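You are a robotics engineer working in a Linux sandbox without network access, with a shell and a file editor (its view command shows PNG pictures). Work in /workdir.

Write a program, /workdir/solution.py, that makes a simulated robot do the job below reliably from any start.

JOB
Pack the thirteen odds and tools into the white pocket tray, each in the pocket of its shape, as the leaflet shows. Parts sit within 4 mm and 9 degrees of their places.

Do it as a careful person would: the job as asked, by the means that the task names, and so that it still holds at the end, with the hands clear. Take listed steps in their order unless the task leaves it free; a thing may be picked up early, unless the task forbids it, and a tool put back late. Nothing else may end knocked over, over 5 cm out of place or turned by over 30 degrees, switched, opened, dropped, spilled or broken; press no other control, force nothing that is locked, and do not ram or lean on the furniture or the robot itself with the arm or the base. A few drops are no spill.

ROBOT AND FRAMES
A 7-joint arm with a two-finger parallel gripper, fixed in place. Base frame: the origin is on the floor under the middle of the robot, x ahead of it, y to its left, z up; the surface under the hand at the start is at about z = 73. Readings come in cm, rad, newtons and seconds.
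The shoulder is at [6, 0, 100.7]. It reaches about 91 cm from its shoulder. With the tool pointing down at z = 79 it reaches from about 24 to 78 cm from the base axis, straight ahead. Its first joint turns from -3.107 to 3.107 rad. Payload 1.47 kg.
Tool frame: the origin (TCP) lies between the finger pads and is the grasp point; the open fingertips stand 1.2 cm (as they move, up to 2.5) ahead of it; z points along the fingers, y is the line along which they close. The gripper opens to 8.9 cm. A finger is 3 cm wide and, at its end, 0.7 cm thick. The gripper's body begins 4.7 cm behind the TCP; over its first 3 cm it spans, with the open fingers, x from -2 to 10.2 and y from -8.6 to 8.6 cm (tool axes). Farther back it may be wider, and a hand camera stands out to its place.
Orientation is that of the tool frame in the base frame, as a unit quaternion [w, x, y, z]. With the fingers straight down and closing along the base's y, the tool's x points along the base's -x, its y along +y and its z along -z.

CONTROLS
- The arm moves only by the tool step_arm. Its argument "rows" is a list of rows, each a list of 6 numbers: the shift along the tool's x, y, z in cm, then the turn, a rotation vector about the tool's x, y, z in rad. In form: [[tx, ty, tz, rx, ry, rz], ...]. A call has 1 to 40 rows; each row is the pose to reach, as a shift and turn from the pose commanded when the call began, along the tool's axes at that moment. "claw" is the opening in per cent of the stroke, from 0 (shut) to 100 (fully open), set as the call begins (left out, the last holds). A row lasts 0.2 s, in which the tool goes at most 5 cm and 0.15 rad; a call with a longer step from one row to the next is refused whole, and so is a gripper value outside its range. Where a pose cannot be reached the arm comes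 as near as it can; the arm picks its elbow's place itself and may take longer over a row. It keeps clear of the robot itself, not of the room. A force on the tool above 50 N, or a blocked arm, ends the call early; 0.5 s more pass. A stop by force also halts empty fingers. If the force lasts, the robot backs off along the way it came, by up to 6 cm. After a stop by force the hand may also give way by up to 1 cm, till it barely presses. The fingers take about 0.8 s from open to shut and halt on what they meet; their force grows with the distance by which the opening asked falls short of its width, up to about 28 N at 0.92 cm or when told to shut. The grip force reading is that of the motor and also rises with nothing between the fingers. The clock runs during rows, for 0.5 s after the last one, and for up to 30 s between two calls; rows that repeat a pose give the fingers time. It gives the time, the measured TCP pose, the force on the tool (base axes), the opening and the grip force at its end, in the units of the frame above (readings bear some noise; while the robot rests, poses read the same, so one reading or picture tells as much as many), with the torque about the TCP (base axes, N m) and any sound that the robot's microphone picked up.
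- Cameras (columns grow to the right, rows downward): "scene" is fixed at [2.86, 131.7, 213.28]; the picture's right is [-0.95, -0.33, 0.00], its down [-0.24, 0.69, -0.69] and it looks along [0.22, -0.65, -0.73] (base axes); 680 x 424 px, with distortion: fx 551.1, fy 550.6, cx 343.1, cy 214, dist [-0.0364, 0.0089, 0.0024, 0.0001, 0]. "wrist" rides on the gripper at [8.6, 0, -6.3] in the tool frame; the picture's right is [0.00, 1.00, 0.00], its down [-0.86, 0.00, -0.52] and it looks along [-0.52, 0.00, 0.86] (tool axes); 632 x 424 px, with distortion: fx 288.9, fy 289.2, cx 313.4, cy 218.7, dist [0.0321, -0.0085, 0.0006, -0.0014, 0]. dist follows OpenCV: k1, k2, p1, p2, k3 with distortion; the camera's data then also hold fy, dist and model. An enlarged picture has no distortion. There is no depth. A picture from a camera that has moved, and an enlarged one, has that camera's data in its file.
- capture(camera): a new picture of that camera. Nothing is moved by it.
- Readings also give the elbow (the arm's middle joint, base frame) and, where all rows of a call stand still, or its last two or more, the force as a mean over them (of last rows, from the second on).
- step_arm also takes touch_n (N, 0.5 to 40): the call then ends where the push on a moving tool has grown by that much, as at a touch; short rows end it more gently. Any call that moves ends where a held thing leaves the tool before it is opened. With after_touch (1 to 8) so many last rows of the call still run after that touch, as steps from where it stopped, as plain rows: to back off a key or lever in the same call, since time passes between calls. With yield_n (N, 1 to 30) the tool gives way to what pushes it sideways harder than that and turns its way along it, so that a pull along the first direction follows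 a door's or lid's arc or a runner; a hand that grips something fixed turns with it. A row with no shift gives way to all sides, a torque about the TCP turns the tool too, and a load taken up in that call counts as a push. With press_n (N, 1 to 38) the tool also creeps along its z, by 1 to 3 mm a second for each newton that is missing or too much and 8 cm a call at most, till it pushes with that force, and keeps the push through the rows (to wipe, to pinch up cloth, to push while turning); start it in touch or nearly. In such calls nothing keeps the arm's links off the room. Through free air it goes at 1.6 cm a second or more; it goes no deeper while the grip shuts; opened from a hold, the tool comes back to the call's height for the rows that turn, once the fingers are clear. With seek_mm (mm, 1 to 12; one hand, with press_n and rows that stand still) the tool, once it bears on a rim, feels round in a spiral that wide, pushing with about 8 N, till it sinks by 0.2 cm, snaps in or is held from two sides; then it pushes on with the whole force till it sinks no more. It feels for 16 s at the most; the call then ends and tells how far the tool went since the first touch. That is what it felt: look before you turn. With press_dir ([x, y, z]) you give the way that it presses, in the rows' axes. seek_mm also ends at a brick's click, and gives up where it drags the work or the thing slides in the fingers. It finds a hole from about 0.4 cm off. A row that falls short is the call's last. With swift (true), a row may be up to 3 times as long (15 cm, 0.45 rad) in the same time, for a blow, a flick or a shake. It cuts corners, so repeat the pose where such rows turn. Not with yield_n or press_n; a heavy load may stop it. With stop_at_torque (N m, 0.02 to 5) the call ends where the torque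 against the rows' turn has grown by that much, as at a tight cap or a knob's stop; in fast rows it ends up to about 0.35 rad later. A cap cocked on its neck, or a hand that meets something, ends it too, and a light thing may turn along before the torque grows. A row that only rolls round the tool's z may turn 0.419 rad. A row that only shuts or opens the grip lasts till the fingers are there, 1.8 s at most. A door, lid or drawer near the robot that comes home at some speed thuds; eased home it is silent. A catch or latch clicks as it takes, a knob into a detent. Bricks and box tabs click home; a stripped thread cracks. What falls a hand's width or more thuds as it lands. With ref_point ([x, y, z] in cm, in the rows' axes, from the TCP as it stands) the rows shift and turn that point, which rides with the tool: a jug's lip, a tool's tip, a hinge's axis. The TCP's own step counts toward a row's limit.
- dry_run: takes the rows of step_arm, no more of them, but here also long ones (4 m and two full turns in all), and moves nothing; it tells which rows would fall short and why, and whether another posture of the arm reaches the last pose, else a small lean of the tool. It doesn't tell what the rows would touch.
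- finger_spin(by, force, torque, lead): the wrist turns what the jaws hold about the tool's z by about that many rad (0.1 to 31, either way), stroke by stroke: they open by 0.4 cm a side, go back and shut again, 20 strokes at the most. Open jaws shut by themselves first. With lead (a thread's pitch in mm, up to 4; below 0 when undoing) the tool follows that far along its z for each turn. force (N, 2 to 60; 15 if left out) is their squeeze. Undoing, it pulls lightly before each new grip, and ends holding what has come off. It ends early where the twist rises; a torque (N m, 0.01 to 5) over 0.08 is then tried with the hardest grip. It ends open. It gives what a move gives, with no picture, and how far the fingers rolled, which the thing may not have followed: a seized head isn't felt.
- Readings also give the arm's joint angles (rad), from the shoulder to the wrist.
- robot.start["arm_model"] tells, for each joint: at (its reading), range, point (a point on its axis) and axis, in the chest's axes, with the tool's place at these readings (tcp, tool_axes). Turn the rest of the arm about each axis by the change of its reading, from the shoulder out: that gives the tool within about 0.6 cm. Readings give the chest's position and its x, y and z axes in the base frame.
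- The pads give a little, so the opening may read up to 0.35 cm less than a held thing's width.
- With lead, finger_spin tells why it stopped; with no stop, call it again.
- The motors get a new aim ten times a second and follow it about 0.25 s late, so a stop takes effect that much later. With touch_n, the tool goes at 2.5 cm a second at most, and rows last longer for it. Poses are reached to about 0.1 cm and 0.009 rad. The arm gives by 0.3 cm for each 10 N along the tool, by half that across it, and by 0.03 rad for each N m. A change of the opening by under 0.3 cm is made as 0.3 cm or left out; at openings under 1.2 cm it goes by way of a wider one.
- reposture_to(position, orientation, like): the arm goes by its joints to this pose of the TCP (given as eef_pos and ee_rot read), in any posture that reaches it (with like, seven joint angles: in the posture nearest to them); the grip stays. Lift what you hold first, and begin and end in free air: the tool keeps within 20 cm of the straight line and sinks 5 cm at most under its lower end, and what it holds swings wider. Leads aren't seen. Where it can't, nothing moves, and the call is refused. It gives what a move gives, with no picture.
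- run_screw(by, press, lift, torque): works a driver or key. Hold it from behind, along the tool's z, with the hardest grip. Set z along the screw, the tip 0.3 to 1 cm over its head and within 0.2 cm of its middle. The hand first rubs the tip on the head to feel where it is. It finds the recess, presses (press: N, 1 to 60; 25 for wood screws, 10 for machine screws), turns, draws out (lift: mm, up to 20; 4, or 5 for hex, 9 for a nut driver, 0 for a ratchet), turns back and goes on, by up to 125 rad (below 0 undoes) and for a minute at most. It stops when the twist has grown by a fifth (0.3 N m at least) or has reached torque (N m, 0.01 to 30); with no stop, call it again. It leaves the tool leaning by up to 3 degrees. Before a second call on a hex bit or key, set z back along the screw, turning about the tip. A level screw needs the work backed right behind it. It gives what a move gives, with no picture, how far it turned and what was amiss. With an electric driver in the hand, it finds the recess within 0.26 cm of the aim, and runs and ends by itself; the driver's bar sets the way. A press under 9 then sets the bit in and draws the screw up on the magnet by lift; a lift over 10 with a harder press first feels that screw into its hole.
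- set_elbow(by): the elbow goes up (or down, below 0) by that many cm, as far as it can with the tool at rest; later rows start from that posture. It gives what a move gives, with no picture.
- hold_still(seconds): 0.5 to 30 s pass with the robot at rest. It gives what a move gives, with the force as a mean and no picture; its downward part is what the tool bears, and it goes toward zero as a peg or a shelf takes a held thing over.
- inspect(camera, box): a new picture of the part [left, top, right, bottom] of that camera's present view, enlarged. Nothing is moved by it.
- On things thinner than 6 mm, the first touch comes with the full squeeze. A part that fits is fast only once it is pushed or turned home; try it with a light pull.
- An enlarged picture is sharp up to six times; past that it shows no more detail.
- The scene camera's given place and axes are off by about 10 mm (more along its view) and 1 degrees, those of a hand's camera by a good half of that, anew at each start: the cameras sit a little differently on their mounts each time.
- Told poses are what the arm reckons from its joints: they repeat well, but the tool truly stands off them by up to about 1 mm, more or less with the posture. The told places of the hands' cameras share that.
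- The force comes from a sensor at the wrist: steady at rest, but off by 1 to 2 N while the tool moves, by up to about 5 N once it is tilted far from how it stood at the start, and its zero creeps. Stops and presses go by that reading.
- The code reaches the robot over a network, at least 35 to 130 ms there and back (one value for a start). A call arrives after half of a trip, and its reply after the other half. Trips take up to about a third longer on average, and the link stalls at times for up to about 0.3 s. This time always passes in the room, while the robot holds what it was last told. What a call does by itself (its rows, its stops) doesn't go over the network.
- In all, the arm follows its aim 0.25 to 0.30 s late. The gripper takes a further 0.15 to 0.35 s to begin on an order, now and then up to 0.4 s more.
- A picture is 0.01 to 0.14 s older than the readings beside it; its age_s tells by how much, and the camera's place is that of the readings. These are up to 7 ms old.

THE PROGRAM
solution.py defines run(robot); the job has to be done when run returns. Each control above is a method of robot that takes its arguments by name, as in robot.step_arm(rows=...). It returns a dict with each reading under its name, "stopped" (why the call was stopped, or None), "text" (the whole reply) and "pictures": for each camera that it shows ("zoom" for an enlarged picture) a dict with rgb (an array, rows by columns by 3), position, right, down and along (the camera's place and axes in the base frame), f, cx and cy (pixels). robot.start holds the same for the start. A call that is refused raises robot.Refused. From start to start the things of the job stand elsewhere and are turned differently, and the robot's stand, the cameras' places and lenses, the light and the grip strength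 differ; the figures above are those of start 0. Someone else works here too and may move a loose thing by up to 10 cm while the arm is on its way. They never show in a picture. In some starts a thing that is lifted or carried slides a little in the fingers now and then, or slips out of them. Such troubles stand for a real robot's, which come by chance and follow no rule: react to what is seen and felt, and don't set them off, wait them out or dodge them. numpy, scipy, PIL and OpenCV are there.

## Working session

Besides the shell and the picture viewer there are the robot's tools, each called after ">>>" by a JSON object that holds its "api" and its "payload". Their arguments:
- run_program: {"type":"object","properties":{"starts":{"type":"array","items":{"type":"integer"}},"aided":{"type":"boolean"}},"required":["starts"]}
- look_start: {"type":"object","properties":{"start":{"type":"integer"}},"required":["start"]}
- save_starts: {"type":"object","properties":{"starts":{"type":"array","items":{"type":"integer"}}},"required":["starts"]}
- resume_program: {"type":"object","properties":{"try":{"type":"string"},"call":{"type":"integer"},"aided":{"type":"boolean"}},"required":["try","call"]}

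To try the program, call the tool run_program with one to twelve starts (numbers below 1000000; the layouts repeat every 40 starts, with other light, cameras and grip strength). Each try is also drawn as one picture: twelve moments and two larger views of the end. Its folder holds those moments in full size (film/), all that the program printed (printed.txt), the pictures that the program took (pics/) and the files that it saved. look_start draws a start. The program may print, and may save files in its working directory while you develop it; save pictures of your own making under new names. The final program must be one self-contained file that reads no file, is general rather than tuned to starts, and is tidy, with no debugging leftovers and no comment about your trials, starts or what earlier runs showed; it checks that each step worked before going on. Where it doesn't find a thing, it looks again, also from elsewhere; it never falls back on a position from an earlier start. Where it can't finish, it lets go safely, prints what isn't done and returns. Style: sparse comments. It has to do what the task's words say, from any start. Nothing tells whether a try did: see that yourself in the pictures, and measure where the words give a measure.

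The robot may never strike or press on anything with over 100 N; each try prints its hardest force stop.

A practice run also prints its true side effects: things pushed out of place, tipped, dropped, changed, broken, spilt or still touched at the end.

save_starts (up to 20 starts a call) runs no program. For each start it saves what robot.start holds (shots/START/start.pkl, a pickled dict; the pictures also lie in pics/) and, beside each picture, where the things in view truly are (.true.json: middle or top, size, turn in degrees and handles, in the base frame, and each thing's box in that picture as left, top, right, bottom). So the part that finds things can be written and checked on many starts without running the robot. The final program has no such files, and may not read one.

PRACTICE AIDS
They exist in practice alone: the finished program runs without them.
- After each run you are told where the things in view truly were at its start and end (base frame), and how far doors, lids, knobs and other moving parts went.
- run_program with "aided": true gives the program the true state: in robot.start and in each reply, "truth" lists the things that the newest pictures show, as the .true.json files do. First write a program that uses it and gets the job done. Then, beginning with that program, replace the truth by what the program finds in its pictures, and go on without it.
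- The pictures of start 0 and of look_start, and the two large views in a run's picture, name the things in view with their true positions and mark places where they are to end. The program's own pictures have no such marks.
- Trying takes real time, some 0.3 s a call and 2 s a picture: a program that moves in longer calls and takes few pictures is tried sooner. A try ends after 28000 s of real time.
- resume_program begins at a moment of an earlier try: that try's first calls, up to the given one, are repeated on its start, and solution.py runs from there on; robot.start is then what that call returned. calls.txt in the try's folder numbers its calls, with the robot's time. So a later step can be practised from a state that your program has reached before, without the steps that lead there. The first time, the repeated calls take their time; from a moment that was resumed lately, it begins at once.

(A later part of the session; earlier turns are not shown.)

```bash
cd /workdir && sed -n 222,320p src/f_job.py; cat src/d_arm.py
```

```text
        scene = self.scene
        fit = fit_pose(views, TRAY, scene.tray, (0.5, 0.5, 0.08, 0.004, 0.004, 0.05), 0.35, scene.things())
        if fit.seen < 60:
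            return None
        if fit.support < 0.5:
            trace('tray lost', round(fit.support, 2), fit.seen)
            return False
        scene.move_tray(upright(fit.T, scene.table))
        return fit

    def regain_tray(self):
        scene = self.scene
        for aside, back in ((0, 0), (12, 6), (-12, 6)):
            self.travel(self.station_over(scene.tray, 24, aside, back))
            view = self.arm.look()
            if self.held:
                view.cover(view.blind, apply(view.tool @ self.grip, self.held.part.points))
            fit = find_tray(view, scene.table, scene.load())
            trace('tray again', round(fit.support, 2), fit.seen, (fit.T - scene.tray)[:3, 3].round(1))
            if fit.support > 0.5:
                scene.move_tray(upright(fit.T, scene.table))
                return True
        return False

    def sight(self, views, item, thorough):
        """The best fit of the item where it should be, or else near there; None if it can't be seen from here."""
        scene, part, view = self.scene, item.part, views[0]
        things = scene.things(item) + [(TRAY_BULK, scene.tray)]
        mask = masked(view, things, apply(item.T, part.middle))
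        if judge(view, part, Fit(item.T), mask).visible < 0.5:
            return None
        plain = [view.without(TRAY.rims(scene.tray)) for view in views] if scene.near_tray(item) else views
        fit = (fit_in_depth(plain, part, item.T, things) if len(views) > 1
               else fit_pose(plain, part, item.T, LYING, 0.4, things))
        fit.rating = max(judge(view, part, fit, mask).rating, 0.8 * fit.support * item.sure)
        if fit.rating > SEEN + 0.1:
            return fit
        fits = search(view, part, scene.table, item.T[:3, 3], 15, things, UPRIGHT + part.tumbles() * thorough)
        if len(views) > 1:
            leads = sorted(search_tray(view, part, scene.tray, scene.things(item)), key=lambda lead: -lead.rating)
            fits += [judge(view, part, fit_in_depth(plain, part, lead.T, things), mask) for lead in leads[:2]]
        return max([fit] + fits, key=lambda fit: fit.rating)

    def refresh(self, views, first=None):
        """Checks the tray and the loose parts near the hand; the first counts as lost if it isn't there."""
        scene = self.scene
        if self.sight_tray(views) is False:
            self.regain_tray()
            return False
        for item in sorted(scene.items, key=lambda item: item is not first):
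            if item.T is None or item.packed or item is self.held:
                continue
            if item is not first and np.linalg.norm((item.T - views[0].tool)[:2, 3]) > 24:
                continue
            fit = self.sight(views if item is first else views[:1], item, item is first)
            trace('sight', item.name, fit and (round(fit.rating, 2), round(fit.support, 2), round(fit.visible, 2), (fit.T - item.T)[:3, 3].round(2))) if item is first or fit and (fit.rating < SEEN + 0.1 or np.linalg.norm((fit.T - item.T)[:3, 3]) > 1) else 0
            if fit and fit.rating > SEEN - 0.1 * (item.sure and np.linalg.norm((fit.T - item.T)[:3, 3]) < 0.5):
                tumbled = fit.T[2, :3] @ item.T[2, :3] < 0.7
                item.put(fit.T, item.sure or item is first)
                if tumbled:
                    item.doubt()
            elif item is first:
                item.false_leads.append(apply(item.T, item.part.middle))
                item.T = None
        return True

    def look_closely(self, item, view):
        """Reads from an enlarged picture which way up and round the part is, if that is open. True if it did."""
        part, scene = item.part, self.scene
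        ends = not item.ends_read and any(part.top_shown(T, view.eye) > 0.4 for T in part.twins(item.T))
        marks = part.marks and not item.marks_read and item.T[2, 2] > 0.9
        if not (ends or marks):
            return False
        view = self.zoom(view, apply(item.T, part.points))
        T = fit_pose([view], part, item.T, LYING, 0.15, scene.things(item) + [(TRAY_BULK, scene.tray)]).T
        if ends:
            T, item.ends_read = read_ends(view, part, T), True
        if part.marks and T[2, 2] > 0.9:
            T, item.marks_read = read_marks(view, part, T), True
        item.T = item.last = T
        return True

    def hunt(self, item, fallen=True):
        """Looks for a lost part, first near where it was, then everywhere; in the end a faint lead will do."""
        scene, leads = self.scene, []
        if fallen:
            item.doubt()
        self.hunts += 1
        bearing = to_polar(scene.tray)[0] + 0.12 * (self.hunts % 3 - 1)
        stations = [self.station_over(T, 25, aside, back) for T in (item.last, scene.tray) if fallen and T is not None
                    for aside, back in ((0, 0), (7, 8), (-7, 8))]
        for station in stations + [self.station(bearing + turn, radius, lean, 29) for turn, radius, lean in SURVEY]:
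            self.travel(station, STROKE)
            view = self.look()
            if self.sight_tray([view]) is False:
                self.regain_tray()
            leads += self.scan(view, item.part, fallen)
            self.assign(leads, [item], SEEN + 0.1)
            if item.T is not None:


# ---------------------------------------------------------------- the arm

STROKE = 8.9
CAMERA_PITCH = 0.544


def tip_depth(opening):
    """How far the fingertips stand ahead of the TCP."""
    return np.sqrt(5.5 ** 2 - ((opening - 1.8) / 2) ** 2) - 2.97


def finger_hulls(opening):
    """Convex pieces of both fingers in the tool frame, a little oversize."""
    tip, gap = tip_depth(opening), opening / 2
    plate = box(-1.65, 1.65, gap - 0.12, gap + 0.85, tip - 1.6, tip + 0.12)
    shank = box(-1.7, 1.7, gap - 0.12, gap + 1.25, tip - 5.0, tip - 1.0)
    knuckle = np.vstack([box(-1.9, 1.9, gap + 0.3, gap + 2.0, tip - 5.5, tip - 3.5),
                         box(-1.9, 1.9, gap + 0.3, gap + 4.6, tip - 7.0, tip - 5.2)])
    return [piece * (1, side, 1) for piece in (plate, shank, knuckle) for side in (1, -1)]


def pad_frame(tool, opening):
    """The frame in the middle of the pads: y the way they close, z upward."""
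    level = unit(np.cross(tool[:3, 1], UP))
    return frame(level, tool[:3, 1], np.cross(level, tool[:3, 1]), apply(tool, (0, 0, tip_depth(opening) - 0.8)))


def to_polar(T):
    """A tool pose as bearing, radius and height about the first joint, its lean, and its twist (0: camera outward)."""
    offset = T[:3, 3] - SHOULDER
    bearing = heading(offset)
    local = pose(turn=(0, 0, -bearing)) @ T
    axis = np.cross(-UP, local[:3, 2])
    lean = unit(axis) * np.arctan2(np.linalg.norm(axis), -local[2, 2])
    twist = heading((pose(turn=-lean) @ local)[:3, 0])
    return np.array([bearing, np.hypot(*offset[:2]), T[2, 3], lean[0], lean[1], twist])


def from_polar(polar):
    bearing, radius, z, lean_x, lean_y, twist = polar
    return (pose((*SHOULDER[:2], z), (0, 0, bearing)) @ pose((radius, 0, 0), (lean_x, lean_y, 0))
            @ pose(turn=(0, 0, twist)) @ pose(turn=(PI, 0, 0)))


def between(a, b, step, turn):
    """Poses after a up to b, both polar, so that the wrist never passes its stop."""
    length = np.linalg.norm([(b[0] - a[0]) * max(a[1], b[1]), b[1] - a[1], b[2] - a[2]])
    angle = np.hypot(abs(b[0] - a[0] + b[5] - a[5]) + 0.3 * abs(b[0] - a[0]), np.linalg.norm(b[3:5] - a[3:5]))
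    count = int(max(1, np.ceil(length / step), np.ceil(angle / turn)))
    return [from_polar(a + (b - a) * (i + 1) / count) for i in range(count)]


def straight(A, B, step, turn=0.1):
    change = turn_of(inv(A) @ B)
    shift = B[:3, 3] - A[:3, 3]
    count = int(max(1, np.ceil(np.linalg.norm(shift) / step), np.ceil(np.linalg.norm(change) / turn)))
    return [shifted(A @ pose(turn=change * t), shift * t) for t in (np.arange(count) + 1) / count]


class Arm:
    """The robot's calls in terms of poses. aim is the commanded pose of the tool, tool the measured one."""

    def __init__(self, robot):
        self.robot = robot
        self.offset, self.fix = np.zeros(3), np.eye(4)
        self.slipped_at = None
        self.note(robot.start)
        self.aim = self.tool
        self.mount = inv(self.tool) @ View(robot.start["pictures"]["wrist"]).told

    def note(self, reply):
        w, x, y, z = reply["ee_rot"]
        self.reading = pose(reply["eef_pos"], Rotation.from_quat([x, y, z, w]).as_rotvec())
        self.tool = shifted(self.reading, self.offset)
        self.opening = float(np.clip(reply["opening"], 0, STROKE))
        self.joints, self.stopped = reply["joint angles"], reply.get("stopped") or ""
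        if "left the tool" in self.stopped:
            self.slipped_at = self.tool

    def polar(self):
        polar = to_polar(self.aim)
        if abs(polar[5]) > 2.4 and abs(self.joints[6]) > 2:
            polar[5] = wrap(polar[5] + self.joints[6]) - self.joints[6]
        return polar

    def path(self, corners, step=3.5):
        """The poses from here through these polar corners."""
        corners = [self.polar()] + list(corners)
        return [T for a, b in zip(corners, corners[1:]) for T in between(a, b, step, 0.13)]

    def rows(self, poses):
        steps = [inv(self.aim) @ T for T in poses]
        return [[float(v) for v in (*step[:3, 3], *turn_of(step))] for step in steps]

    def follow(self, poses, opening=None, settle=2, **options):
        """Runs through these poses; False if the arm stopped or fell short."""
        poses = list(poses) + [poses[-1]] * settle
        if opening is not None:
            options["claw"] = float(np.clip(100 * opening / STROKE, 0, 100))
        for i in range(0, len(poses), 40):
            batch = poses[i:i + 40]
            try:
                self.note(self.robot.step_arm(rows=self.rows(batch), **options))
            except self.robot.Refused:
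                trace('REFUSED')
                return False
            options.pop("claw", None)
            miss = inv(batch[-1]) @ self.tool
            if self.stopped or np.linalg.norm(miss[:3, 3]) > 0.4 or np.linalg.norm(turn_of(miss)) > 0.04:
                trace('short', self.stopped[:60], miss[:3, 3].round(2), turn_of(miss).round(2)) if 'touch_n' not in options else 0
                self.aim = self.tool
                return False
            self.aim = batch[-1]
        return True

    def line(self, T, step=2.0, **options):
        return self.follow(straight(self.aim, T, step), **options)

    def rise(self, by):
        return self.line(shifted(self.aim, by * UP), step=1.2)

    def grip(self, opening):
        self.follow([self.aim], opening)

    def can_follow(self, poses):
        rows = np.array(self.rows(poses[i] for i in np.unique(np.linspace(0, len(poses) - 1, 40).round().astype(int))))
        for before, turn in zip(rows[:, 3:], rows[1:, 3:]):
            turn += 2 * PI * unit(turn) * np.round((before - turn) @ unit(turn) / (2 * PI))
        try:
            reply = self.robot.dry_run(rows=rows.tolist())
        except self.robot.Refused:
            return False
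        trace('dry', reply["would fall short"][-150:]) if "would fall short" in reply else 0
        return "would fall short" not in reply

    def reposture(self, polar):
        """Goes by the joints to this pose, with the elbow up and the wrist unflipped."""
        T = from_polar(polar)
        x, y, z, w = Rotation.from_matrix(T[:3, :3]).as_quat().tolist()
        try:
            self.note(self.robot.reposture_to(position=(T[:3, 3] - self.offset).tolist(), orientation=[w, x, y, z],
                                              like=[float(polar[0]), -0.2, 0, 1.9, 0, 1.45, -float(polar[5])]))
        except self.robot.Refused:
            trace('reposture refused')
            return False
        self.aim = self.tool
        trace('repostured', np.round(self.joints, 2), self.stopped)
        return not self.stopped

    def raise_elbow(self):
        try:
            self.note(self.robot.set_elbow(by=20))
        except self.robot.Refused:
            pass

    def view(self, picture):
        view = View(picture, self.fix)
        view.tool, view.reading = view.told @ inv(self.mount), self.reading
        for piece in finger_hulls(self.opening):
            view.cover(view.blind, apply(view.tool, piece))
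        return view

    def look(self, box=None):
        """Takes a picture; its camera data also give the tool's pose more truly than the readings do."""
        if box is None:
            view = self.view(self.robot.capture(camera="wrist")["pictures"]["wrist"])
            self.offset = (view.tool - self.reading)[:3, 3]
            self.aim = self.tool = view.tool
            return view
        return self.view(self.robot.inspect(camera="wrist", box=[int(v) for v in box])["pictures"]["zoom"])
```

```bash
cd /workdir && cat src/b_colours.py src/c_vision.py; cat dev/t_150.py dev/t_143.py
```

```text
# ---------------------------------------------------------------- colours

# How each material looks on faces that point sideways, and on those that point up.
SWATCHES = {
    "green": ("0e120e 0d1a0f 163a1c 2b4b2f 256230", "286b35 3c8b4a 4fa25d 63af6d 7bc27f"),
    "steel": ("414b41 404b4a 6d5a52 676d6a", "596156 8a8984 8b9098 d2d3d2"),
    "black": ("090a08 0d110e 0e1110 211f1c 222a23", "1c1d1d 232a24 33312f 425776 727473"),
    "red": ("5c1117 4f2a27 652325 a9242f", "dc2f40 df3947 d84851"),
    "white": ("3f463e 4b4d40 6c6f62 8e9595 a1a294", "e9e5d3 ece9e0 e8edee"),
    "blue": ("12254b 202f40 1b3d84 2a426f", "22438a 2c59b6 4168bc 556fb7"),
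    "brick": ("3b1f1a 3e2523 472a23 52423c", "743e34 7c4a45 8e5347 a48379"),
    "orange": ("4b260d 55351e 6c3612 aa5b21", "c76c2a cf8049 dfa579"),
    "yellow": ("695a28 7e681a ae9432 c5a321", "d9b128 e9c73a f5d353"),
    "iron": ("1f201d 212727 262a24 383832", "424647 4c4946 525444 6a603a 7b7873"),
    "wine": ("3e1516 3a1b18 3b2721 53181d 423930", "752329 64312d 803a3e b58280"),
    "gold": ("532a14 573e1c 623627 5c4d24", "896f36 907f55 c2a65d f3f59e ededcb"),
    "teal": ("0d2422 0d2e2f 163c39 233b34", "143e3b 195456 356056 256a65 5e7564"),
    "copper": ("482912 433120 404233 895731", "7b4120 77583e bf7342 dc9f6d"),
    "navy": ("0e131e 141c2f 1a242e 222c2f 303e37", "202a4b 2c3351 404d51 474d63 7b7f86"),
    "can": ("3a463d 43514c 495747 525a52 73746f", "706f69 878d93 929290 dddfdd"),
}
COLOURS = list(SWATCHES)
CELLS = (14, 30, 30)


def colour_place(rgb):
    """Brightness and two hues, on scales where one unit is about as telling everywhere."""
    log = np.log(rgb + np.float32(15))
    bright = np.log(rgb.mean(-1) + np.float32(10)) * 4 - 9
    return [bright] + [np.arcsinh((log[..., k] - log[..., 1]) / 0.15) * 4 + 15 for k in (0, 2)]


def colour_cell(rgb):
    return np.ravel_multi_index([v.astype(np.int32) for v in colour_place(rgb)], CELLS, mode="clip")


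def blur_cells(share, width=(0.7, 0.7, 0.7)):
    return gaussian_filter(share.reshape(CELLS), width, mode="constant").ravel()


def likelihood(swatches):
    rgb = np.array([list(bytes.fromhex(word)) for word in swatches.split()], np.float32)
    share = np.bincount(colour_cell(rgb), minlength=np.prod(CELLS)) / len(rgb)
    return 0.8 * blur_cells(share, (1.2, 1.1, 1.1)) + 0.2 * blur_cells(share, (2.0, 2.2, 2.2))


PALETTE = np.array([[likelihood(swatches) for swatches in pair] for pair in SWATCHES.values()])


# ---------------------------------------------------------------- pictures

class View:
    """One picture and its camera. fix is the camera's true pose in the frame that the robot reports."""

    def __init__(self, picture, fix=None):
        self.rgb = np.ascontiguousarray(picture["rgb"][..., :3])
        self.smooth = cv2.GaussianBlur(self.rgb.astype(np.float32), (0, 0), 0.7)
        self.size = np.array(self.rgb.shape[1::-1])
        self.f = float(picture["f"])
        self.focal = np.array([self.f, picture.get("fy", self.f)])
        self.centre = np.array([picture["cx"], picture["cy"]])
        self.dist = np.array(picture.get("dist", np.zeros(5)), float)
        self.told = frame(picture["right"], picture["down"], picture["along"], picture["position"])
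        self.pose = self.told if fix is None else self.told @ fix
        self.blind = np.zeros(self.rgb.shape[:2], np.uint8)
        self.known = np.zeros_like(self.blind)
        self.odds_cache = {}

    @property
    def eye(self):
        return self.pose[:3, 3]

    def project(self, points):
        local = (np.asarray(points) - self.eye) @ self.pose[:3, :3]
        depth = np.maximum(local[..., 2], 0.5)
        x, y = np.clip(local[..., 0] / depth, -9, 9), np.clip(local[..., 1] / depth, -9, 9)
        if self.dist.any():
            k1, k2, p1, p2, k3 = self.dist
            r = np.minimum(x * x + y * y, 2.5)
            gain = 1 + r * (k1 + r * (k2 + r * k3))
            x, y = (x * gain + 2 * p1 * x * y + p2 * (r + 2 * x * x), y * gain + p1 * (r + 2 * y * y) + 2 * p2 * x * y)
        return np.stack([x, y], -1) * self.focal + self.centre

    def on_level(self, pixels, z):
        """Where these pixels' rays meet the level z."""
        flat = (np.array(pixels, float).reshape(-1, 1, 2) - self.centre) / self.focal
        flat = cv2.undistortPoints(flat, np.eye(3), self.dist).reshape(-1, 2)
        rays = np.column_stack([flat, np.ones(len(flat))]) @ self.pose[:3, :3].T
        return self.eye + rays * ((z - self.eye[2]) / np.minimum(rays[:, 2], -0.05))[:, None]

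    def pick(self, image, uv):
        col = np.clip(uv[..., 0] + 0.5, 0, self.size[0] - 1).astype(int)
        row = np.clip(uv[..., 1] + 0.5, 0, self.size[1] - 1).astype(int)
        return image[row, col]

    def sees(self, uv):
        return ((uv > 2) & (uv < self.size - 3)).all(-1) & (self.pick(self.blind, uv) == 0)

    def sample(self, uv, image=None):
        uv = uv.astype(np.float32)
        return cv2.remap(self.smooth if image is None else image, uv[..., 0], uv[..., 1], cv2.INTER_LINEAR,
                         borderMode=cv2.BORDER_REPLICATE)

    def cover(self, mask, points):
        hull = cv2.convexHull(np.clip(self.project(points), -3000, 3000).astype(np.int32))
        cv2.fillConvexPoly(mask, hull, 1)

    def without(self, loops):
        """A copy that is blind to these closed lines."""
        view = copy.copy(self)
        view.blind = self.blind.copy()
        lines = [np.linspace(loop, np.roll(loop, -1, 0), 6, axis=1).reshape(-1, 3) for loop in loops]
        cv2.polylines(view.blind, [(16 * self.project(line)).astype(np.int32) for line in lines], True, 1, 3, shift=4)
        return view

    def against(self, ground):
        """A copy in which colours have to stand out from the pixels of this mask."""
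        view = copy.copy(self)
        view.known, view.odds_cache = 1 - ground, {}
        return view

    def cells(self):
        return colour_cell(self.smooth).astype(np.int16)

    def odds(self, colour, lit=0.5):
        """For each colour cell, the log odds that it shows this material rather than just anything in the picture."""
        if not self.odds_cache:
            common = np.bincount(self.cells[(self.blind | self.known) == 0], minlength=np.prod(CELLS))
            self.odds_cache["common"] = blur_cells(np.float32(common / max(common.sum(), 1))) + 0.05 / len(common)
        if (colour, lit) not in self.odds_cache:
            share = np.clip(lit, 0.04, 0.96)
            table = np.log(np.array([1 - share, share]) @ PALETTE[colour] / self.odds_cache["common"] + 1e-9)
            self.odds_cache[colour, lit] = np.float32(np.clip(table, -3, 3))
        return self.odds_cache[colour, lit]


def hidden(eye, points, things, grow=0.1):
    """Which points lie behind one of these (shape, pose) pairs."""
    out = np.zeros(len(points), bool)
    rays = points - eye
    for shape, T in things:
        to_middle = apply(T, shape.middle) - eye
        near = np.linalg.norm(np.cross(unit(rays), to_middle), axis=1) < shape.radius + grow
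        if near.any():
            out[near] |= shape.cast(apply(inv(T), eye), rays[near] @ T[:3, :3], grow)[0] < 1
    return out


def find_edges(view, uv, normal, reach, colours=None):
    """Looks along each normal for an edge: between the given colours, or else from dark to bright."""
    s = np.arange(-np.ceil(reach) - 2, np.ceil(reach) + 2.1, 0.5)
    line = uv[:, None] + s[:, None] * normal[:, None]
    rgb = view.sample(line)
    step = rgb[:, 4:] - rgb[:, :-4]
    level = (rgb[:, 4:] + rgb[:, :-4]).mean(2) / 2
    size = np.maximum(step.min(2), 0) * 1.7 if colours is None else np.linalg.norm(step, axis=2)
    strength = size / np.sqrt(level + 30) * 11
    worth = np.log(np.minimum(strength, 70) + 1e-3) - 0.5 * (s[2:-2] / (0.7 * reach)) ** 2
    fits = np.zeros_like(size)
    if colours is None:
        bright = rgb.min(2)
        fits = -6 * np.maximum(0, 0.9 - bright[:, 4:] / (bright[:, len(s) // 2:].max(1, keepdims=True) + 1))
    else:
        for own, sign in ((0, -1), (1, 1)):
            for colour in set(colours[own]) - {-1}:
                rows = colours[own] == colour
                inner, outer = (view.odds(colour)[view.pick(view.cells, line[rows, 2:-2] + k * sign * normal[rows, None])]
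                                for k in (2.0, -2.5))
                fits[rows] += 0.35 * np.minimum(inner, 1) + 0.25 * np.clip(inner - outer, -2, 3)
    worth += fits
    worth[:, 1:-1][(size[:, 1:-1] < size[:, 2:]) | (size[:, 1:-1] < size[:, :-2])] = -99
    k = worth[:, 1:-1].argmax(1) + 1
    i = np.arange(len(k))
    a, b, c = size[i, k - 1], size[i, k], size[i, k + 1]
    offset = s[k + 2] + 0.25 * np.clip((a - c) / np.minimum(a - 2 * b + c, -1e-6), -1, 1)
    found = uv + offset[:, None] * normal
    weight = np.clip((strength[i, k] - 7) / 18, 0, 1) * np.clip(1 + fits[i, k], 0, 1) * (worth[i, k] > -50)
    return found, weight * view.sees(found)


class Fit:
    """A pose, the share of its visible outline that the pictures bear out, and how many points of it show."""

    def __init__(self, T, support=0.0, seen=0):
        self.T, self.support, self.seen = T, support, seen
        self.rating = self.visible = 0.0


def match_outline(view, model, T, reach, things):
    """The model's visible outline points, each with its normal in the picture, the edge found there and its trust."""
    local, across, colours = model.outline(apply(inv(T), view.eye), view.f, 420)
    points = apply(T, local)
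    uv = view.project(points)
    keep = view.sees(uv)
    keep[keep] = ~hidden(view.eye, points[keep], things)
    if keep.sum() < 8:
        return None
    points, uv, across = points[keep], uv[keep], across[keep] @ T[:3, :3].T
    normal = unit(view.project(points + 0.02 * across) - uv)
    if colours is None:
        along = unit(view.project(points + 0.02 * np.cross(across, T[:3, 2])) - uv)
        normal = unit(normal - along * (normal * along).sum(1, keepdims=True))
    return local[keep], normal, *find_edges(view, uv, normal, reach, None if colours is None else colours[:, keep])


def fit_pose(views, model, prior, spread, reach, things=(), base=None):
    """Moves a model onto the edges in these pictures. spread: the shifts and turns to expect, in the frame base."""
    middle = apply(prior, model.middle)
    base = pose(middle) if base is None else base
    spin = np.r_[0, 0, 0, base[:3, :3].T @ prior[:3, :3] @ model.axis]
    firm = np.diag(1 / np.array(spread, float) ** 2) + 1e5 * np.outer(spin, spin)
    scales = np.array([view.f / np.linalg.norm(middle - view.eye) for view in views])
    finest = np.maximum(1.6, 0.035 * scales)
    widest = np.maximum(reach * scales, finest)
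    count = 2 + int(np.log(widest / finest).max() / 0.4)
    x = np.zeros(6)

    def placed(x):
        return base @ pose(x[:3], x[3:]) @ inv(base) @ prior

    def misses(x):
        return np.concatenate([((views[k].project(apply(placed(x), local)) - found) * normal).sum(1)
                               for k, (local, normal, found, _) in matches.items()])

    for reaches in [*np.geomspace(widest, finest, count), finest]:
        matches = {k: match for k, view in enumerate(views)
                   if (match := match_outline(view, model, placed(x), reaches[k], things))}
        if not matches:
            return Fit(placed(x))
        source = np.concatenate([np.full(len(match[0]), k) for k, match in matches.items()])
        trust = np.concatenate([match[3] for match in matches.values()])
        miss = misses(x)
        slope = np.column_stack([(misses(x + d) - miss) / 1e-4 for d in np.eye(6) * 1e-4])
        noise = (np.maximum(0.5, 0.02 * scales[source]) * np.maximum(1, np.sqrt(np.bincount(source) / 60))[source])
        step = np.zeros(6)
        for _ in range(4):
            weight = trust / (1 + ((miss + slope @ step) / (0.35 * reaches[source])) ** 2) ** 2 / noise ** 2
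            step = -np.linalg.solve(slope.T @ (slope * weight[:, None]) + firm, slope.T @ (weight * miss) + firm @ x)
        x = x + step
    close = np.exp(-0.5 * (misses(x) / (0.55 * finest[source])) ** 2)
    return Fit(placed(x), float((np.minimum(1, 2 * trust) * close).mean()), len(source))
import sys; sys.path.insert(0,'/workdir/dev')
from data import *
run='038_start150'
L=log(run); ims=[]; P=FUSE_HOLDER
for n in (195,197,212):
    e=[e for e in L if e['n']==n][0]
    v=view_of(run,e); sc=scene_at(L,n); j=Job.__new__(Job); j.scene=sc; j.mark_known(v)
    T=[s for s in e.get('steps',()) if s[0]=='refresh'][0][2]['items']['fuse holder'][0]
    f=fit_pose([v],P,T,LYING,0.4); print(n,f.support,f.seen,[round(fit_pose([v],P,Q,LYING,0.4).support,2) for Q in P.twins(T)])
    uv=v.project(apply(T,P.middle)+[0,0,1.2]); print('  rgb',v.pick(v.smooth,uv),[round(float(v.odds(COLOURS.index('white'),l)[v.pick(v.cells,uv)]),1) for l in (0,.5,1)])
    ims.append(matches(v,P,f.T,label=n))
sheet(ims,3,(500,500))
import sys; sys.path.insert(0,'/workdir/dev')
from pics import *
F=bycall('038_start143')
def V(n,fix=None):
    p=json.load(open(F[n][:-4]+'.json')); p['rgb']=cv2.imread(F[n])[:,:,::-1]
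    v=View(p,fix)
    tool=v.told@inv(frame((0,1,0),(-0.856,0,-0.517),(-0.517,0,0.856),(8.6,0,-6.3)))
    for h in finger_hulls(8.9): v.cover(v.blind,apply(tool,h))
    return v
if __name__=='__main__':
  views=[V(n) for n in range(4,19,2)]; close=[V(n) for n in (20,22,24,26)]
  fit=best_tray(find_tray(v,73) for v in views[::4]); print(fit.support,fit.T[:3,3])
  tray=upright(fit.T,73); true=pose((52.8,26,73),(0,0,np.radians(-44)))
  S=[]
  for v in views+close:
    fit=Fit(tray); s=''
    for reach in (1.2,0.2):
        fit=fit_pose([v],TRAY,fit.T,(2,2,2,.03,.03,.05),reach); s+=f' {fit.support:.2f}/{fit.seen}'
    f2=find_tray(v,73)
    print(s,(fit.T-true)[:3,3].round(2),turn_of(fit.T@inv(true)).round(3),'| find',round(f2.support,2),(f2.T-true)[:3,3].round(2))
    if fit.support>.6 and fit.seen>180: S.append((v,fit.T))
  fix,T,left=calibrate(S,tray); print(fix[:3,3],turn_of(fix),T[:3,3],left)
```

```bash
cd /workdir && sed -n 312,345p src/f_job.py; cat src/c_wtable.py src/c_zfind.py; cat dev/surveys.py dev/data.py | head -120
```

```text
                    for aside, back in ((0, 0), (7, 8), (-7, 8))]
        for station in stations + [self.station(bearing + turn, radius, lean, 29) for turn, radius, lean in SURVEY]:
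            self.travel(station, STROKE)
            view = self.look()
            if self.sight_tray([view]) is False:
                self.regain_tray()
            leads += self.scan(view, item.part, fallen)
            self.assign(leads, [item], SEEN + 0.1)
            if item.T is not None:
                return True
        self.assign(leads, [item], 0.2)
        if item.T is None:
            item.false_leads.clear()
        return item.T is not None

    # ------------------------------------------------ taking a part

    def first_in_reach(self, item, moves, beyond):
        """The first of the moves that the arm can make; beyond collects the poses that it can't reach."""
        def in_reach(*stages):
            return self.arm.can_follow(self.arm.path(to_polar(shifted(T, z * UP)) for T, z in stages))

        limit = len(beyond) + 16
        for move in moves:
            pick, place = move.pick(item.T), self.scene.target(move) @ move.hand
            if any(alike(T, other) for T in (pick, place) for other in beyond):
                continue
            if in_reach((pick, 7), (pick, 0), (pick, 5), (place, 5), (place, 0)):
                trace('move', item.name, move.home, round(move.cost, 1), move.skew, to_polar(pick).round(2), to_polar(place).round(2))
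                return move
            beyond.append(place if in_reach((pick, 7), (pick, 0), (pick, 5)) else pick)
            trace('beyond', 'place' if beyond[-1] is place else 'pick', to_polar(beyond[-1]).round(2))
            if len(beyond) == limit:
                return None


# ---------------------------------------------------------------- the table from above

PLAN_LOW = np.array([-25.0, -85.0])
PLAN = np.dstack(np.meshgrid(np.arange(PLAN_LOW[0], 110, 0.5), np.arange(PLAN_LOW[1], 95, 0.5)))


def plan_cell(points):
    """Where points lie on the plan, as columns and rows."""
    return np.clip(np.round((np.asarray(points)[..., :2] - PLAN_LOW) * 2), 0, np.array(PLAN.shape[1::-1]) - 1).astype(int)


def footprint(shape, T):
    return cv2.convexHull(plan_cell(apply(T, shape.points)).astype(np.int32))


def ground_plan(view, z):
    """The picture as seen from above on the level z, and where it is valid."""
    uv = view.project(np.dstack([PLAN, np.full(PLAN.shape[:2], z)]))
    return view.sample(uv), view.sees(uv) & (view.pick(view.known, uv) == 0)


def relief(view, z):
    rgb, valid = ground_plan(view, z)
    grey = np.log(rgb.min(2) + 25)
    return np.clip(grey - cv2.GaussianBlur(grey, (0, 0), 4), -0.25, 0.25) * valid, valid


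def match_pattern(detail, patches, ground, yaws, weight):
    """For each turn the best match of a drawing, given as (corners, brightness), with the plan; best first."""
    half = int(2 * max(np.linalg.norm(corners, axis=1).max() for corners, _ in patches)) + 6
    matches = []
    for yaw in yaws:
        pattern = np.full((2 * half + 1,) * 2, ground, np.float32)
        for corners, brightness in patches:
            corners = (corners @ pose(turn=(0, 0, yaw))[:2, :2].T * 2 + half) * 16
            cv2.fillPoly(pattern, [corners.round().astype(np.int32)], brightness, shift=4)
        pattern -= cv2.GaussianBlur(pattern, (0, 0), 4)
        score = cv2.filter2D(detail, -1, pattern, borderType=cv2.BORDER_CONSTANT) * weight
        cell = np.unravel_index(score.argmax(), score.shape)
        matches.append((score[cell], yaw, PLAN[cell]))
    return sorted(matches, key=lambda match: -match[0])


def find_tray(view, table, load=()):
    """Matches the pattern of pockets over all turns and fits the best few matches. load: the parts in it."""
    detail, _ = relief(view, table + TRAY_TOP)
    weight = 1 / (np.sqrt(cv2.GaussianBlur(detail ** 2, (0, 0), 16)) + 0.03)
    patches = [(corners, 0.55 if i else 1.0) for i, corners in enumerate(TRAY.rings)]
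    guesses = [pose((*at, table), (0, 0, yaw))
               for _, yaw, at in match_pattern(detail, patches, 0.35, np.arange(0, 2 * PI, PI / 45), weight)]
    spread = (2, 2, 1.5, 0.02, 0.02, 0.1)
    return best_tray(fit_pose([view], TRAY, T, spread, 0.9, [(part, T @ seat) for part, seat in load])
                     for T in guesses[:4 + len(load) // 3])


def best_tray(fits):
    return max(fits, key=lambda fit: fit.support * min(1.0, fit.seen / 200))


def find_leaflet(views, tray):
    """Finds the bright foot of the sheet beyond the tray; None if nothing is like it."""
    details, valid = zip(*(relief(view, tray[2, 3]) for view in views))
    detail = (sum(details) / np.maximum(sum(valid), 1)).astype(np.float32)
    outward = unit(tray[:2, 3] - SHOULDER[:2])
    offset = PLAN - tray[:2, 3]
    allowed = (offset @ outward > 10) & (np.linalg.norm(offset, axis=2) < 42)
    patches = [(rectangle(0.75, 0, 1.5, 42), 1.0), (rectangle(-1, 0, 2, 46), -0.6)]
    score, yaw, at = match_pattern(detail, patches, 0.0, heading(outward) + np.arange(-0.9, 0.9, 0.025), allowed)[0]
    trace('leaflet', round(score))
    return pose((*at, tray[2, 3]), (0, 0, yaw)) if score > 25 else None


def find_clutter(views, tray):
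    """The cells of the plan that don't look like the bare table round the tray."""
    local = np.abs((PLAN - tray[:2, 3]) @ tray[:2, :2])
    around = (local < (27, 23)).all(2) & (local > (17, 13)).any(2)
    odd = seen = 0
    for view in views:
        rgb, valid = ground_plan(view, tray[2, 3])
        cells = colour_cell(rgb)
        if (valid & around).sum() > 1000:
            share = np.bincount(cells[valid & around], minlength=np.prod(CELLS)) / (valid & around).sum()
            odd, seen = odd + valid * (blur_cells(share)[cells] < 0.002), seen + valid
    return cv2.morphologyEx(np.uint8(odd > 0.45 * seen), cv2.MORPH_OPEN, np.ones((3, 3), np.uint8))


def calibrate(sightings, tray):
    """From views of the tray, each with its fit: the camera's true pose on its mount, the tray, and what is left."""
    corners = TRAY.rims(np.eye(4))[0]

    def misses(x):
        expected = apply(tray @ pose(x[6:9], (0, 0, x[9])), corners)
        found = [apply(view.told @ pose(x[:3], x[3:6]) @ inv(view.pose) @ T, corners) for view, T in sightings]
        return np.r_[(found - expected).ravel(), x[:6] * (0.02, 0.02, 0.02, 2, 2, 2)]

    best = least_squares(misses, np.zeros(10), loss="soft_l1", f_scale=0.1)
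    x = best.x
    return pose(x[:3], x[3:6]), tray @ pose(x[6:9], (0, 0, x[9])), np.abs(best.fun[:-6]).reshape(-1, 12).max(1)


# ---------------------------------------------------------------- finding parts

PER_CM = 3.0
LYING = (1, 1, 0.06, 0.01, 0.01, 0.3)
ASKEW = (0.6, 0.6, 0.6, 0.25, 0.25, 0.25)
SEATED = (0.1, 0.1, 0.05, 0.005, 0.005, 0.03)
UPRIGHT = ((0, 0, 0),)


@functools.lru_cache(None)
def top_layers(part, tumble):
    """The part from above: for each material its colour, its height and a fine mask."""
    T = part.resting(tumble, np.zeros(3))
    half = int((part.radius + 1.2) * PER_CM)
    steps = np.arange(-3 * half - 1, 3 * half + 2) / (3 * PER_CM)
    spots = np.dstack([*np.meshgrid(steps, steps), np.zeros((len(steps),) * 2)]).reshape(-1, 3)
    t, solid = part.cast(apply(inv(T), 200 * UP), (spots - 200 * UP) @ T[:3, :3])
    colour = np.where(np.isfinite(t), part.colours[solid], -1)
    return [(c, np.median(200 * (1 - t[colour == c])), np.float32(colour == c).reshape(len(steps), -1))
            for c in set(colour) - {-1} if (colour == c).sum() > 20]


def edge_field(image):
    """How surely an edge runs through each pixel, as two maps: a vector at twice the edge's angle."""
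    dx, dy = (np.atleast_3d(cv2.Sobel(image, -1, *order)) for order in ((1, 0), (0, 1)))
    field = ((dx + 1j * dy) ** 2).mean(2)
    field /= np.abs(field) + 300
    return np.float32([field.real, field.imag])


@functools.lru_cache(None)
def top_patterns(part, tumble, yaw, by_edges):
    layers = top_layers(part, tumble)
    total = sum(mask.sum() ** 0.3 for _, _, mask in layers)
    patterns = []
    for _, _, mask in layers:
        size = len(mask)
        turned = cv2.warpAffine(mask, cv2.getRotationMatrix2D((size // 2,) * 2, -np.degrees(yaw), 1), (size, size))
        small = cv2.resize(turned, (size // 3,) * 2, interpolation=cv2.INTER_AREA)
        around = np.maximum(cv2.GaussianBlur(small, (0, 0), 0.6 * PER_CM) - small, 0)
        edges = edge_field(15 * small)
        pattern = edges / np.hypot(*edges).sum() if by_edges else [small / small.sum() - 0.5 * around / around.sum()]
        patterns += [layer * mask.sum() ** 0.3 / total for layer in pattern]
    return patterns


def sightings(view, part, level, tumble, centre, radius, mask, by_edges=False):
    """Where the picture, seen from above, is most like the part's top in its colours or its edges: (score, pose)."""
    low, high = centre[:2] - radius - part.radius - 1, centre[:2] + radius + part.radius + 1
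    x, y = np.meshgrid(*(np.arange(a, b, 1 / PER_CM) for a, b in zip(low, high)))
    maps = []
    for colour, height, _ in top_layers(part, tumble):
        uv = view.project(np.dstack([x, y, np.full_like(x, level + height)]))
        layers = edge_field(view.sample(uv)) if by_edges else [view.sample(uv, view.odds(colour, 1)[view.cells])]
        maps += [layer * (view.sees(uv) & (view.pick(mask, uv) == 0)) for layer in layers]
    turns = 1 if any(tumble) else part.turns
    step = PI / (40 if part.radius > 7 else 20 if part.radius > 5 else 12)
    yaws = np.arange(0, 2 * PI / turns - 0.01, step) if turns else [0.0]
    scores = np.array([sum(cv2.filter2D(layer, -1, pattern)
                           for layer, pattern in zip(maps, top_patterns(part, tumble, yaw, by_edges))) for yaw in yaws])
    best = scores.max(0) * (np.hypot(x - centre[0], y - centre[1]) < radius)
    peaks = np.argwhere((best == maximum_filter(best, 7)) & (best > 0.3))
    lying = part.resting(tumble, np.zeros(3))
    return [(best[p], pose((x[p], y[p], level), (0, 0, yaws[scores[:, p[0], p[1]].argmax()])) @ lying)
            for p in sorted(map(tuple, peaks), key=lambda p: -best[p])[:8]]


def colour_votes(view, part, T, shifts, mask, floor=0.0):
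    """For each shift in the picture and each point of the part's near side: the odds of its colour there."""
    points, normals, colour = part.surface
    facing = (unit(apply(inv(T), view.eye) - points) * normals).sum(1)
    keep = (facing > 0.15) & (apply(T, points)[:, 2] > floor)
    kinds = 2 * colour[keep] + (normals[keep] @ T[2, :3] > 0.55)
    uv = view.project(apply(T, points[keep])) + shifts[:, None]
    seen = view.sees(uv) & (view.pick(mask, uv) == 0)
    votes = np.zeros(seen.shape, np.float32)
    for kind in set(kinds):
        votes[:, kinds == kind] = view.odds(kind // 2, kind % 2)[view.pick(view.cells, uv[:, kinds == kind])]
    return votes * seen, seen, facing[keep], colour[keep]


def slide(view, part, T, mask):
    """Shifts a pose a little to where its colours agree best."""
    middle = apply(T, part.middle)
    shifts = (np.argwhere(np.ones((5, 5))) - 2) * 0.22 * view.f / np.linalg.norm(middle - view.eye)
    votes, _, facing, _ = colour_votes(view, part, T, shifts, mask)
    score = votes @ facing / facing.sum() - 0.02 * np.abs(np.argwhere(np.ones((5, 5))) - 2).sum(1)
    moved = view.on_level([view.project(middle) + shifts[score.argmax()]], middle[2])[0]
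    return score.max(), shifted(T, moved - middle)


def judge(view, part, fit, mask, floor=0.0):
    """Rates a fit by its outline and its colours above the level floor, from 0 to 1."""
    votes, seen, facing, colour = colour_votes(view, part, fit.T, np.zeros((1, 2)), mask, floor)
    weight = facing * seen[0]
    agree = np.clip(votes[0] / 2 + 0.75, 0, 1)
    each = [(agree @ (weight * (colour == c)) + 1) / (weight[colour == c].sum() + 2) for c in set(colour)]
    fit.visible = weight.sum() / max(facing.sum(), 1)
    fit.rating = fit.support * np.sqrt(agree @ weight / max(weight.sum(), 1) * min(each, default=0))
    fit.rating *= 1 if fit.T[2, 2] > 0.7 else 0.9
    return fit


def settle(part, T):
    """The same pose, with a rod rolled so that its z points up."""
    if part.kind != "rod":
        return T
    side = unit(np.cross(UP, T[:3, 0]))
    level = frame(T[:3, 0], side, np.cross(T[:3, 0], side), apply(T, part.middle))
    return level @ pose(-part.middle)


def read_marks(view, part, T):
    """Turns the pose about the part's axis to where its marks stand out most."""
    def contrast(P):
        mark, beside = (view.sample(view.project(apply(P, points))[None])[0] for points in part.marks)
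        return np.linalg.norm(mark - (beside if part.turns else np.median(beside, axis=0)), axis=1).mean()

    yaws = [0, PI] if part.turns else np.linspace(-PI, PI, 60, endpoint=False) / part.repeats
    return max((T @ pose(turn=(0, 0, yaw)) for yaw in yaws), key=contrast)


def read_ends(view, part, T):
    """Tells the part's top from the faces like it by its inlay; if none shows that, it is on a hidden one."""
    def contrast(P):
        inlay, beside = (np.median(view.sample(view.project(apply(P, points))[None])[0], axis=0) for points in part.inlay)
        return np.linalg.norm(inlay - beside) / np.linalg.norm(inlay + beside + 20)

    twins = [(part.top_shown(P, view.eye), P) for P in part.twins(T)]
    best = max((P for shown, P in twins if shown > 0.25), key=contrast, default=T)
    trace('ends', [(round(shown, 2), round(contrast(P), 2)) for shown, P in twins])
    if contrast(best) > 0.19:
        return best
    return max((twin for twin in twins if twin[0] <= 0.25), key=lambda twin: twin[1][2, 2] - 0.2 * twin[0])[1]


def read_roll(view, T):
    """How far the screwdriver has rolled from its rest, in which the black stripes are at its sides."""
    def greenness(angle):
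        line = np.linspace((-5.8, 0, 0), (-2.2, 0, 0), 9) + 1.2 * np.array([0, np.cos(angle), 1 + np.sin(angle)])
        rgb = view.sample(view.project(apply(T, line))[None])[0]
        return np.median(rgb @ (-1, 2, -1) / (rgb.sum(1) + 15))

    green = [greenness(angle) for angle in np.radians(np.arange(30, 151, 10))]
    trace('roll', np.round(green, 1))
    return np.repeat((PI / 4, PI / 2, -PI / 4), (4, 5, 4))[np.argmin(green)] * (min(green) < 0.33 * max(green))


def masked(view, things, before=None):
    """The pixels that these things cover; with before, only the parts that are nearer than that point."""
    mask = np.zeros_like(view.blind)
    for shape, T in things:
        if before is None or (isinstance(shape, Part) and
                              np.linalg.norm(apply(T, shape.middle) - view.eye) < np.linalg.norm(before - view.eye)):
            view.cover(mask, apply(T, shape.points))
    return mask


def fit_in_depth(views, part, T, things):
    """The best fit to two views of a part that may lie anyhow, and nearer or farther than this pose."""
    T = fit_pose(views[:1], part, T, ASKEW, 0.4, things).T
    ray = unit(apply(T, part.middle) - views[0].eye)
    return max((fit_pose(views, part, shifted(T, by * ray), ASKEW, 0.4, things) for by in (0, -0.9, 0.9, 1.8)),
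               key=lambda fit: fit.support)


def guesses(view, part, level, centre, radius, mask, tumbles):
    return sorted((slide(view, part, T, mask) for tumble in tumbles
                   for _, T in sightings(view, part, level, tumble, centre, radius, mask)), key=lambda guess: -guess[0])


def search(view, part, level, centre, radius, things, tumbles=UPRIGHT):
    """Fits of the part lying on this level within radius of centre."""
    mask = masked(view, things)
    fits = [judge(view, part, fit_pose([view], part, T, LYING, 0.4, things), mask)
            for score, T in guesses(view, part, level, centre, radius, mask, tumbles)[:3 + len(tumbles)] if score > -0.3]
    return [fit for fit in fits if fit.visible > 0.55]


def search_tray(view, part, tray, things):
    """Fits of the part lying anyhow on the tray, whose own colours and rims mustn't be taken for it."""
    mask = masked(view, things)
    on_tray = view.against(masked(view, [(TRAY_BULK, tray)]) & ~mask)
    view, tumbles = view.without(TRAY.rims(tray)), UPRIGHT + part.tumbles() + part.leanings()
    level = tray[2, 3] + TRAY_TOP
    by_edges = sorted((guess for tumble in tumbles
                       for guess in sightings(view, part, level, tumble, tray[:3, 3], 19, mask, True)),
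                      key=lambda guess: -guess[0])
    by_colour = guesses(on_tray, part, level, tray[:3, 3], 19, mask, tumbles)
    fits = [fit_pose([view], part, T, ASKEW, 0.4, things) for _, T in by_colour[:20] + by_edges[:8]]
    return [judge(view, part, fit, masked(view, things, apply(fit.T, part.middle))) for fit in fits]
import sys; sys.path.insert(0,'/workdir/dev')
from data import *
import os
def surveys(limit=99):
    seen=set()
    for run in sorted(os.listdir('runs'),reverse=True):
        if not os.path.exists(f'runs/{run}/log.pkl') or int(run[:3])<13 or 'start' not in run: continue
        s=int(run.split('start')[1].split('_')[0])
        if s in seen or len(seen)>=limit: continue
        try:
            L=log(run); E=[e for e in L if 'tool' in e]
            n=[e['n'] for e in L if any(st[0]=='refresh' for st in e.get('steps',()))][0]
            sc=scene_at(L,n); fix=at(L,E[14]['n'])['fix']
        except Exception as x: continue
        seen.add(s); tr={}
        for e in E[:12]:
            for t in e['out'].get('truth') or (): tr[(t['name'],round(t['centre'][0]),round(t['centre'][1]))]=t
        yield s,sc,[view_of(run,e,fix) for e in E[:8]],list(tr.values())
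import sys,pickle,glob,json; sys.path.insert(0,'/workdir/dev')
from lib import *
np.set_printoptions(suppress=True,linewidth=200,precision=3)
NAMES={'green screwdriver':SCREWDRIVER,'short red brush':BRUSH,'blue marker':MARKER,'porcelain fuse holder':FUSE_HOLDER,'orange timer':TIMER,'round black buzzer':BUZZER,'white phone charger':CHARGER,'yellow transformer':TRANSFORMER,'dark red scent bottle':BOTTLE,'teal block battery':BATTERY,'tall blue capacitor':CAPACITOR,'round silver motor':MOTOR}
NAME={v:k.split()[-1] for k,v in NAMES.items()}
def tpose(t): return pose([*t['centre'][:2],t['foot_top_z'][0]],[0,0,np.radians(t['yaw'])])
def layout(s):
    out={}
    for f in glob.glob(f'/workdir/shots/{s%40}/pics/*.true.json'):
        for t in json.load(open(f))['things']: out[(t['name'],round(t['centre'][0]),round(t['centre'][1]))]=t
    return list(out.values())
S8=(0,1,2,6,7,8,16,23,30,33,36,39)
def views008(s):
    fix=pickle.load(open('/workdir/dev/fix008.pkl','rb'))[s]
    out=[]
    V=pickle.load(open(f'/workdir/runs/008_start{s}/views.pkl','rb'))[:8]
    for v in V:
        w=View(v,fix)
        for h in finger_hulls(v['open']): w.cover(w.blind,apply(v['tool'],h))
        out.append(w)
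    tr={}
    for v in V:
        for t in v['truth']: tr[(t['name'],round(t['centre'][0]),round(t['centre'][1]))]=t
    return out,list(tr.values())
def zooms0():
    he=pickle.load(open('/workdir/dev/he0.pkl','rb'))
    return [(View(v,pose(he[:3],he[3:6])),v['truth']) for v in pickle.load(open('/workdir/dev/views0.pkl','rb')) if v['name'] in NAMES]
def draw(im,w,P,T,col=(255,0,255),k=1):
    uv=w.project(apply(T,P.outline(apply(inv(T),w.eye),w.f*k,300)[0]))
    for p in uv: cv2.circle(im,tuple((((p+.5)*k-.5)*16).astype(int)),10,col,-1,cv2.LINE_AA,4)
S9=(0,1,2,5,6,7,15,16,19,21,29,32)
def log(run):
    L=pickle.load(open(f'/workdir/runs/{run}/log.pkl','rb'))
    fs=sorted([f for f in glob.glob(f'/workdir/runs/{run}/pics/*.png') if '/000_' not in f],key=lambda f:int(f.split('/')[-1].split('_')[0]))
    for e,f in zip([e for e in L if e['pic']],fs): e['file']=f
    return L
def picture(run,e):
    c,p=list(e['pic'].items())[0]
    return dict(p,rgb=cv2.imread(e['file'])[:,:,::-1])
def view_of(run,e,fix=None):
    a=Arm.__new__(Arm);a.mount=e['mount'];a.fix=e['fix'] if fix is None else fix
    a.reading=e['tool'];a.opening=e['opening']
    return a.view(picture(run,e))
def load(run,fix=None):
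    L=log(run);tr={}
    for e in L:
        for t in e['out'].get('truth') or (): tr[(t['name'],round(t['centre'][0]),round(t['centre'][1]))]=t
    return [view_of(run,e,fix) for e in L if 'tool' in e],list(tr.values())
ITEM={s[0]:s[1] for s in STEPS}
def sheet(ims,cols=3,size=(420,420),out='/tmp/a.png'):
    ims=[cv2.resize(i,size,interpolation=cv2.INTER_CUBIC) if i.shape[1::-1]!=size else i for i in ims]
    while len(ims)%cols: ims.append(np.zeros_like(ims[0]))
    cv2.imwrite(out,np.vstack([np.hstack(ims[i:i+cols]) for i in range(0,len(ims),cols)])[:,:,::-1])
def crop(w,P,Ts,size=420,label='',margin=1.35):
    uv=w.project(apply(Ts[0],P.points)); c=(uv.min(0)+uv.max(0))/2; h=max(20,(uv.max(0)-uv.min(0)).max()/2*margin); k=size/2/h
    M=np.array([[k,0,size/2-k*c[0]],[0,k,size/2-k*c[1]]])
    im=cv2.warpAffine(w.rgb,M,(size,size),flags=cv2.INTER_CUBIC)
    for T,col in zip(Ts,((255,0,255),(0,255,255),(0,255,0))):
        if col is None: continue
        uv=w.project(apply(T,P.outline(apply(inv(T),w.eye),w.f*k/3,300)[0])); uv=uv[w.sees(uv)]
        for p in uv: cv2.circle(im,tuple(((p*k+M[:,2])*16).astype(int)),14,col,-1,cv2.LINE_AA,4)
    cv2.putText(im,str(label),(4,16),0,0.55,(255,255,0),1,cv2.LINE_AA)
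    return im
def matches(w,P,T,reach=0.06,size=500,around=None,things=(),label=''):
    """crop with model outline (magenta) and found edges (green trusted)"""
    uv=w.project(apply(T,P.points if around is None else around)); c=(uv.min(0)+uv.max(0))/2; h=(uv.max(0)-uv.min(0)).max()/2*1.12; k=size/2/h
    M=np.array([[k,0,size/2-k*c[0]],[0,k,size/2-k*c[1]]]); im=cv2.warpAffine(w.rgb,M,(size,size),flags=cv2.INTER_CUBIC)
    m=match_outline(w,P,T,max(1.6,reach*w.f/np.linalg.norm(T[:3,3]-w.eye)),things)
    if m:
        for p,q,t in zip(w.project(apply(T,m[0])),m[2],m[3]):
            cv2.circle(im,tuple(((p*k+M[:,2])*16).astype(int)),10,(255,0,255),-1,cv2.LINE_AA,4)
            if t>0.3: cv2.circle(im,tuple(((q*k+M[:,2])*16).astype(int)),10,(0,255,255),-1,cv2.LINE_AA,4)
    cv2.putText(im,str(label),(4,16),0,0.55,(255,255,0),1,cv2.LINE_AA)
    return im
def scene_at(L,n):
    st=[s for e in L if e['n']<=n for s in e.get('steps',())][-1][3]
    sc=Scene(); sc.tray=st['tray']; sc.leaflet=st['leaflet']
    for it in sc.items: it.T,it.packed=st['items'][it.name]; it.last=it.T
    return sc
def job_at(L,n):
    j=Job.__new__(Job); j.scene=scene_at(L,n); j.held=None; return j
def at(L,n): return [e for e in L if e['n']==n][0]
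def against(sc,view,rims=True,tray=True):
    import copy
    view=copy.copy(view);view.odds_cache={}
    if tray: view.known=1-masked(view,[(TRAY_BULK,sc.tray)])|masked(view,sc.things())
    view.blind=view.blind.copy()
    if rims:
        for ring in TRAY.rings:
            pts=np.linspace(ring,np.roll(ring,-1,0),6,axis=1).reshape(-1,2)
            cv2.polylines(view.blind,[(16*view.project(apply(sc.tray,np.c_[pts,np.full(len(pts),TRAY_TOP)]))).astype(np.int32)],True,1,3,shift=4)
    return view
```

```bash
cd /workdir && tail -3 runs/038_start143/calls.txt | cut -c1-200; awk 'NR%1500==0' runs/038_start143/calls.txt | cut -c1-100; for r in runs/035_* runs/036_* runs/037_* runs/038_*; do echo $r $(tail -1 $r/calls.txt | cut -c1-60); done; sed -n 345,362p src/f_job.py; du -sh runs; df -h /workdir | tail -1
```

```text
26197 41462.4 s capture
26198 41462.5 s dry_run
26199 41464.5 s step_arm
1500 2884.6 s dry_run
3000 5771.5 s dry_run
4500 7782.1 s capture
6000 10115.4 s step_arm
7500 12406.3 s step_arm
9000 14527.3 s capture
10500 17043.6 s dry_run
12000 18963.8 s capture
13500 21085.6 s capture
15000 24004.7 s step_arm
16500 26600.3 s dry_run
18000 28766.8 s step_arm
19500 31872.7 s capture
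21000 34166.3 s step_arm
22500 36729.4 s dry_run
24000 38906.3 s step_arm
25500 40703.1 s capture
runs/035_start204 418 548.8 s capture
runs/035_start205 394 527.0 s capture
runs/035_start206 370 497.4 s capture
runs/035_start208 371 473.3 s capture
runs/035_start209 417 544.8 s capture
runs/035_start211 536 714.5 s capture
runs/036_start213 403 525.2 s capture
runs/036_start214 382 513.8 s capture
runs/036_start216 371 515.1 s capture
runs/036_start223 446 592.7 s capture
runs/036_start226 392 555.9 s capture
runs/036_start236 382 511.0 s capture
runs/037_start211 384 498.5 s capture
runs/038_start130 594 744.4 s capture
runs/038_start132 577 753.6 s capture
runs/038_start134 577 743.4 s capture
runs/038_start141 590 784.8 s capture
runs/038_start143 26199 41464.5 s step_arm
runs/038_start150 2493 3907.6 s capture
                return None

    def choose(self, item):
        arm, scene = self.arm, self.scene
        for again in (False, True):
            beyond = []
            move = (self.first_in_reach(item, scene.moves_home(item, arm.aim), beyond)
                    or self.first_in_reach(item, scene.moves_aside(item, arm.aim), beyond))
            if move or again or not beyond or not self.unwind():
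                trace('no move', item.name, item.T[:3, 3].round(1), item.T[2, :3].round(2)) if not move else 0
                return move

    def close_in(self, item):
        """Brings the open fingers just over the part, as often as it takes; returns the move that then holds."""
        scene, part = self.scene, item.part
        move, low, stuck = None, False, False
        for _ in range(10):
            move, planned = move or self.choose(item), item.T
5.6G	runs
/dev/vda        252G  7.4G   74G  10% /
```

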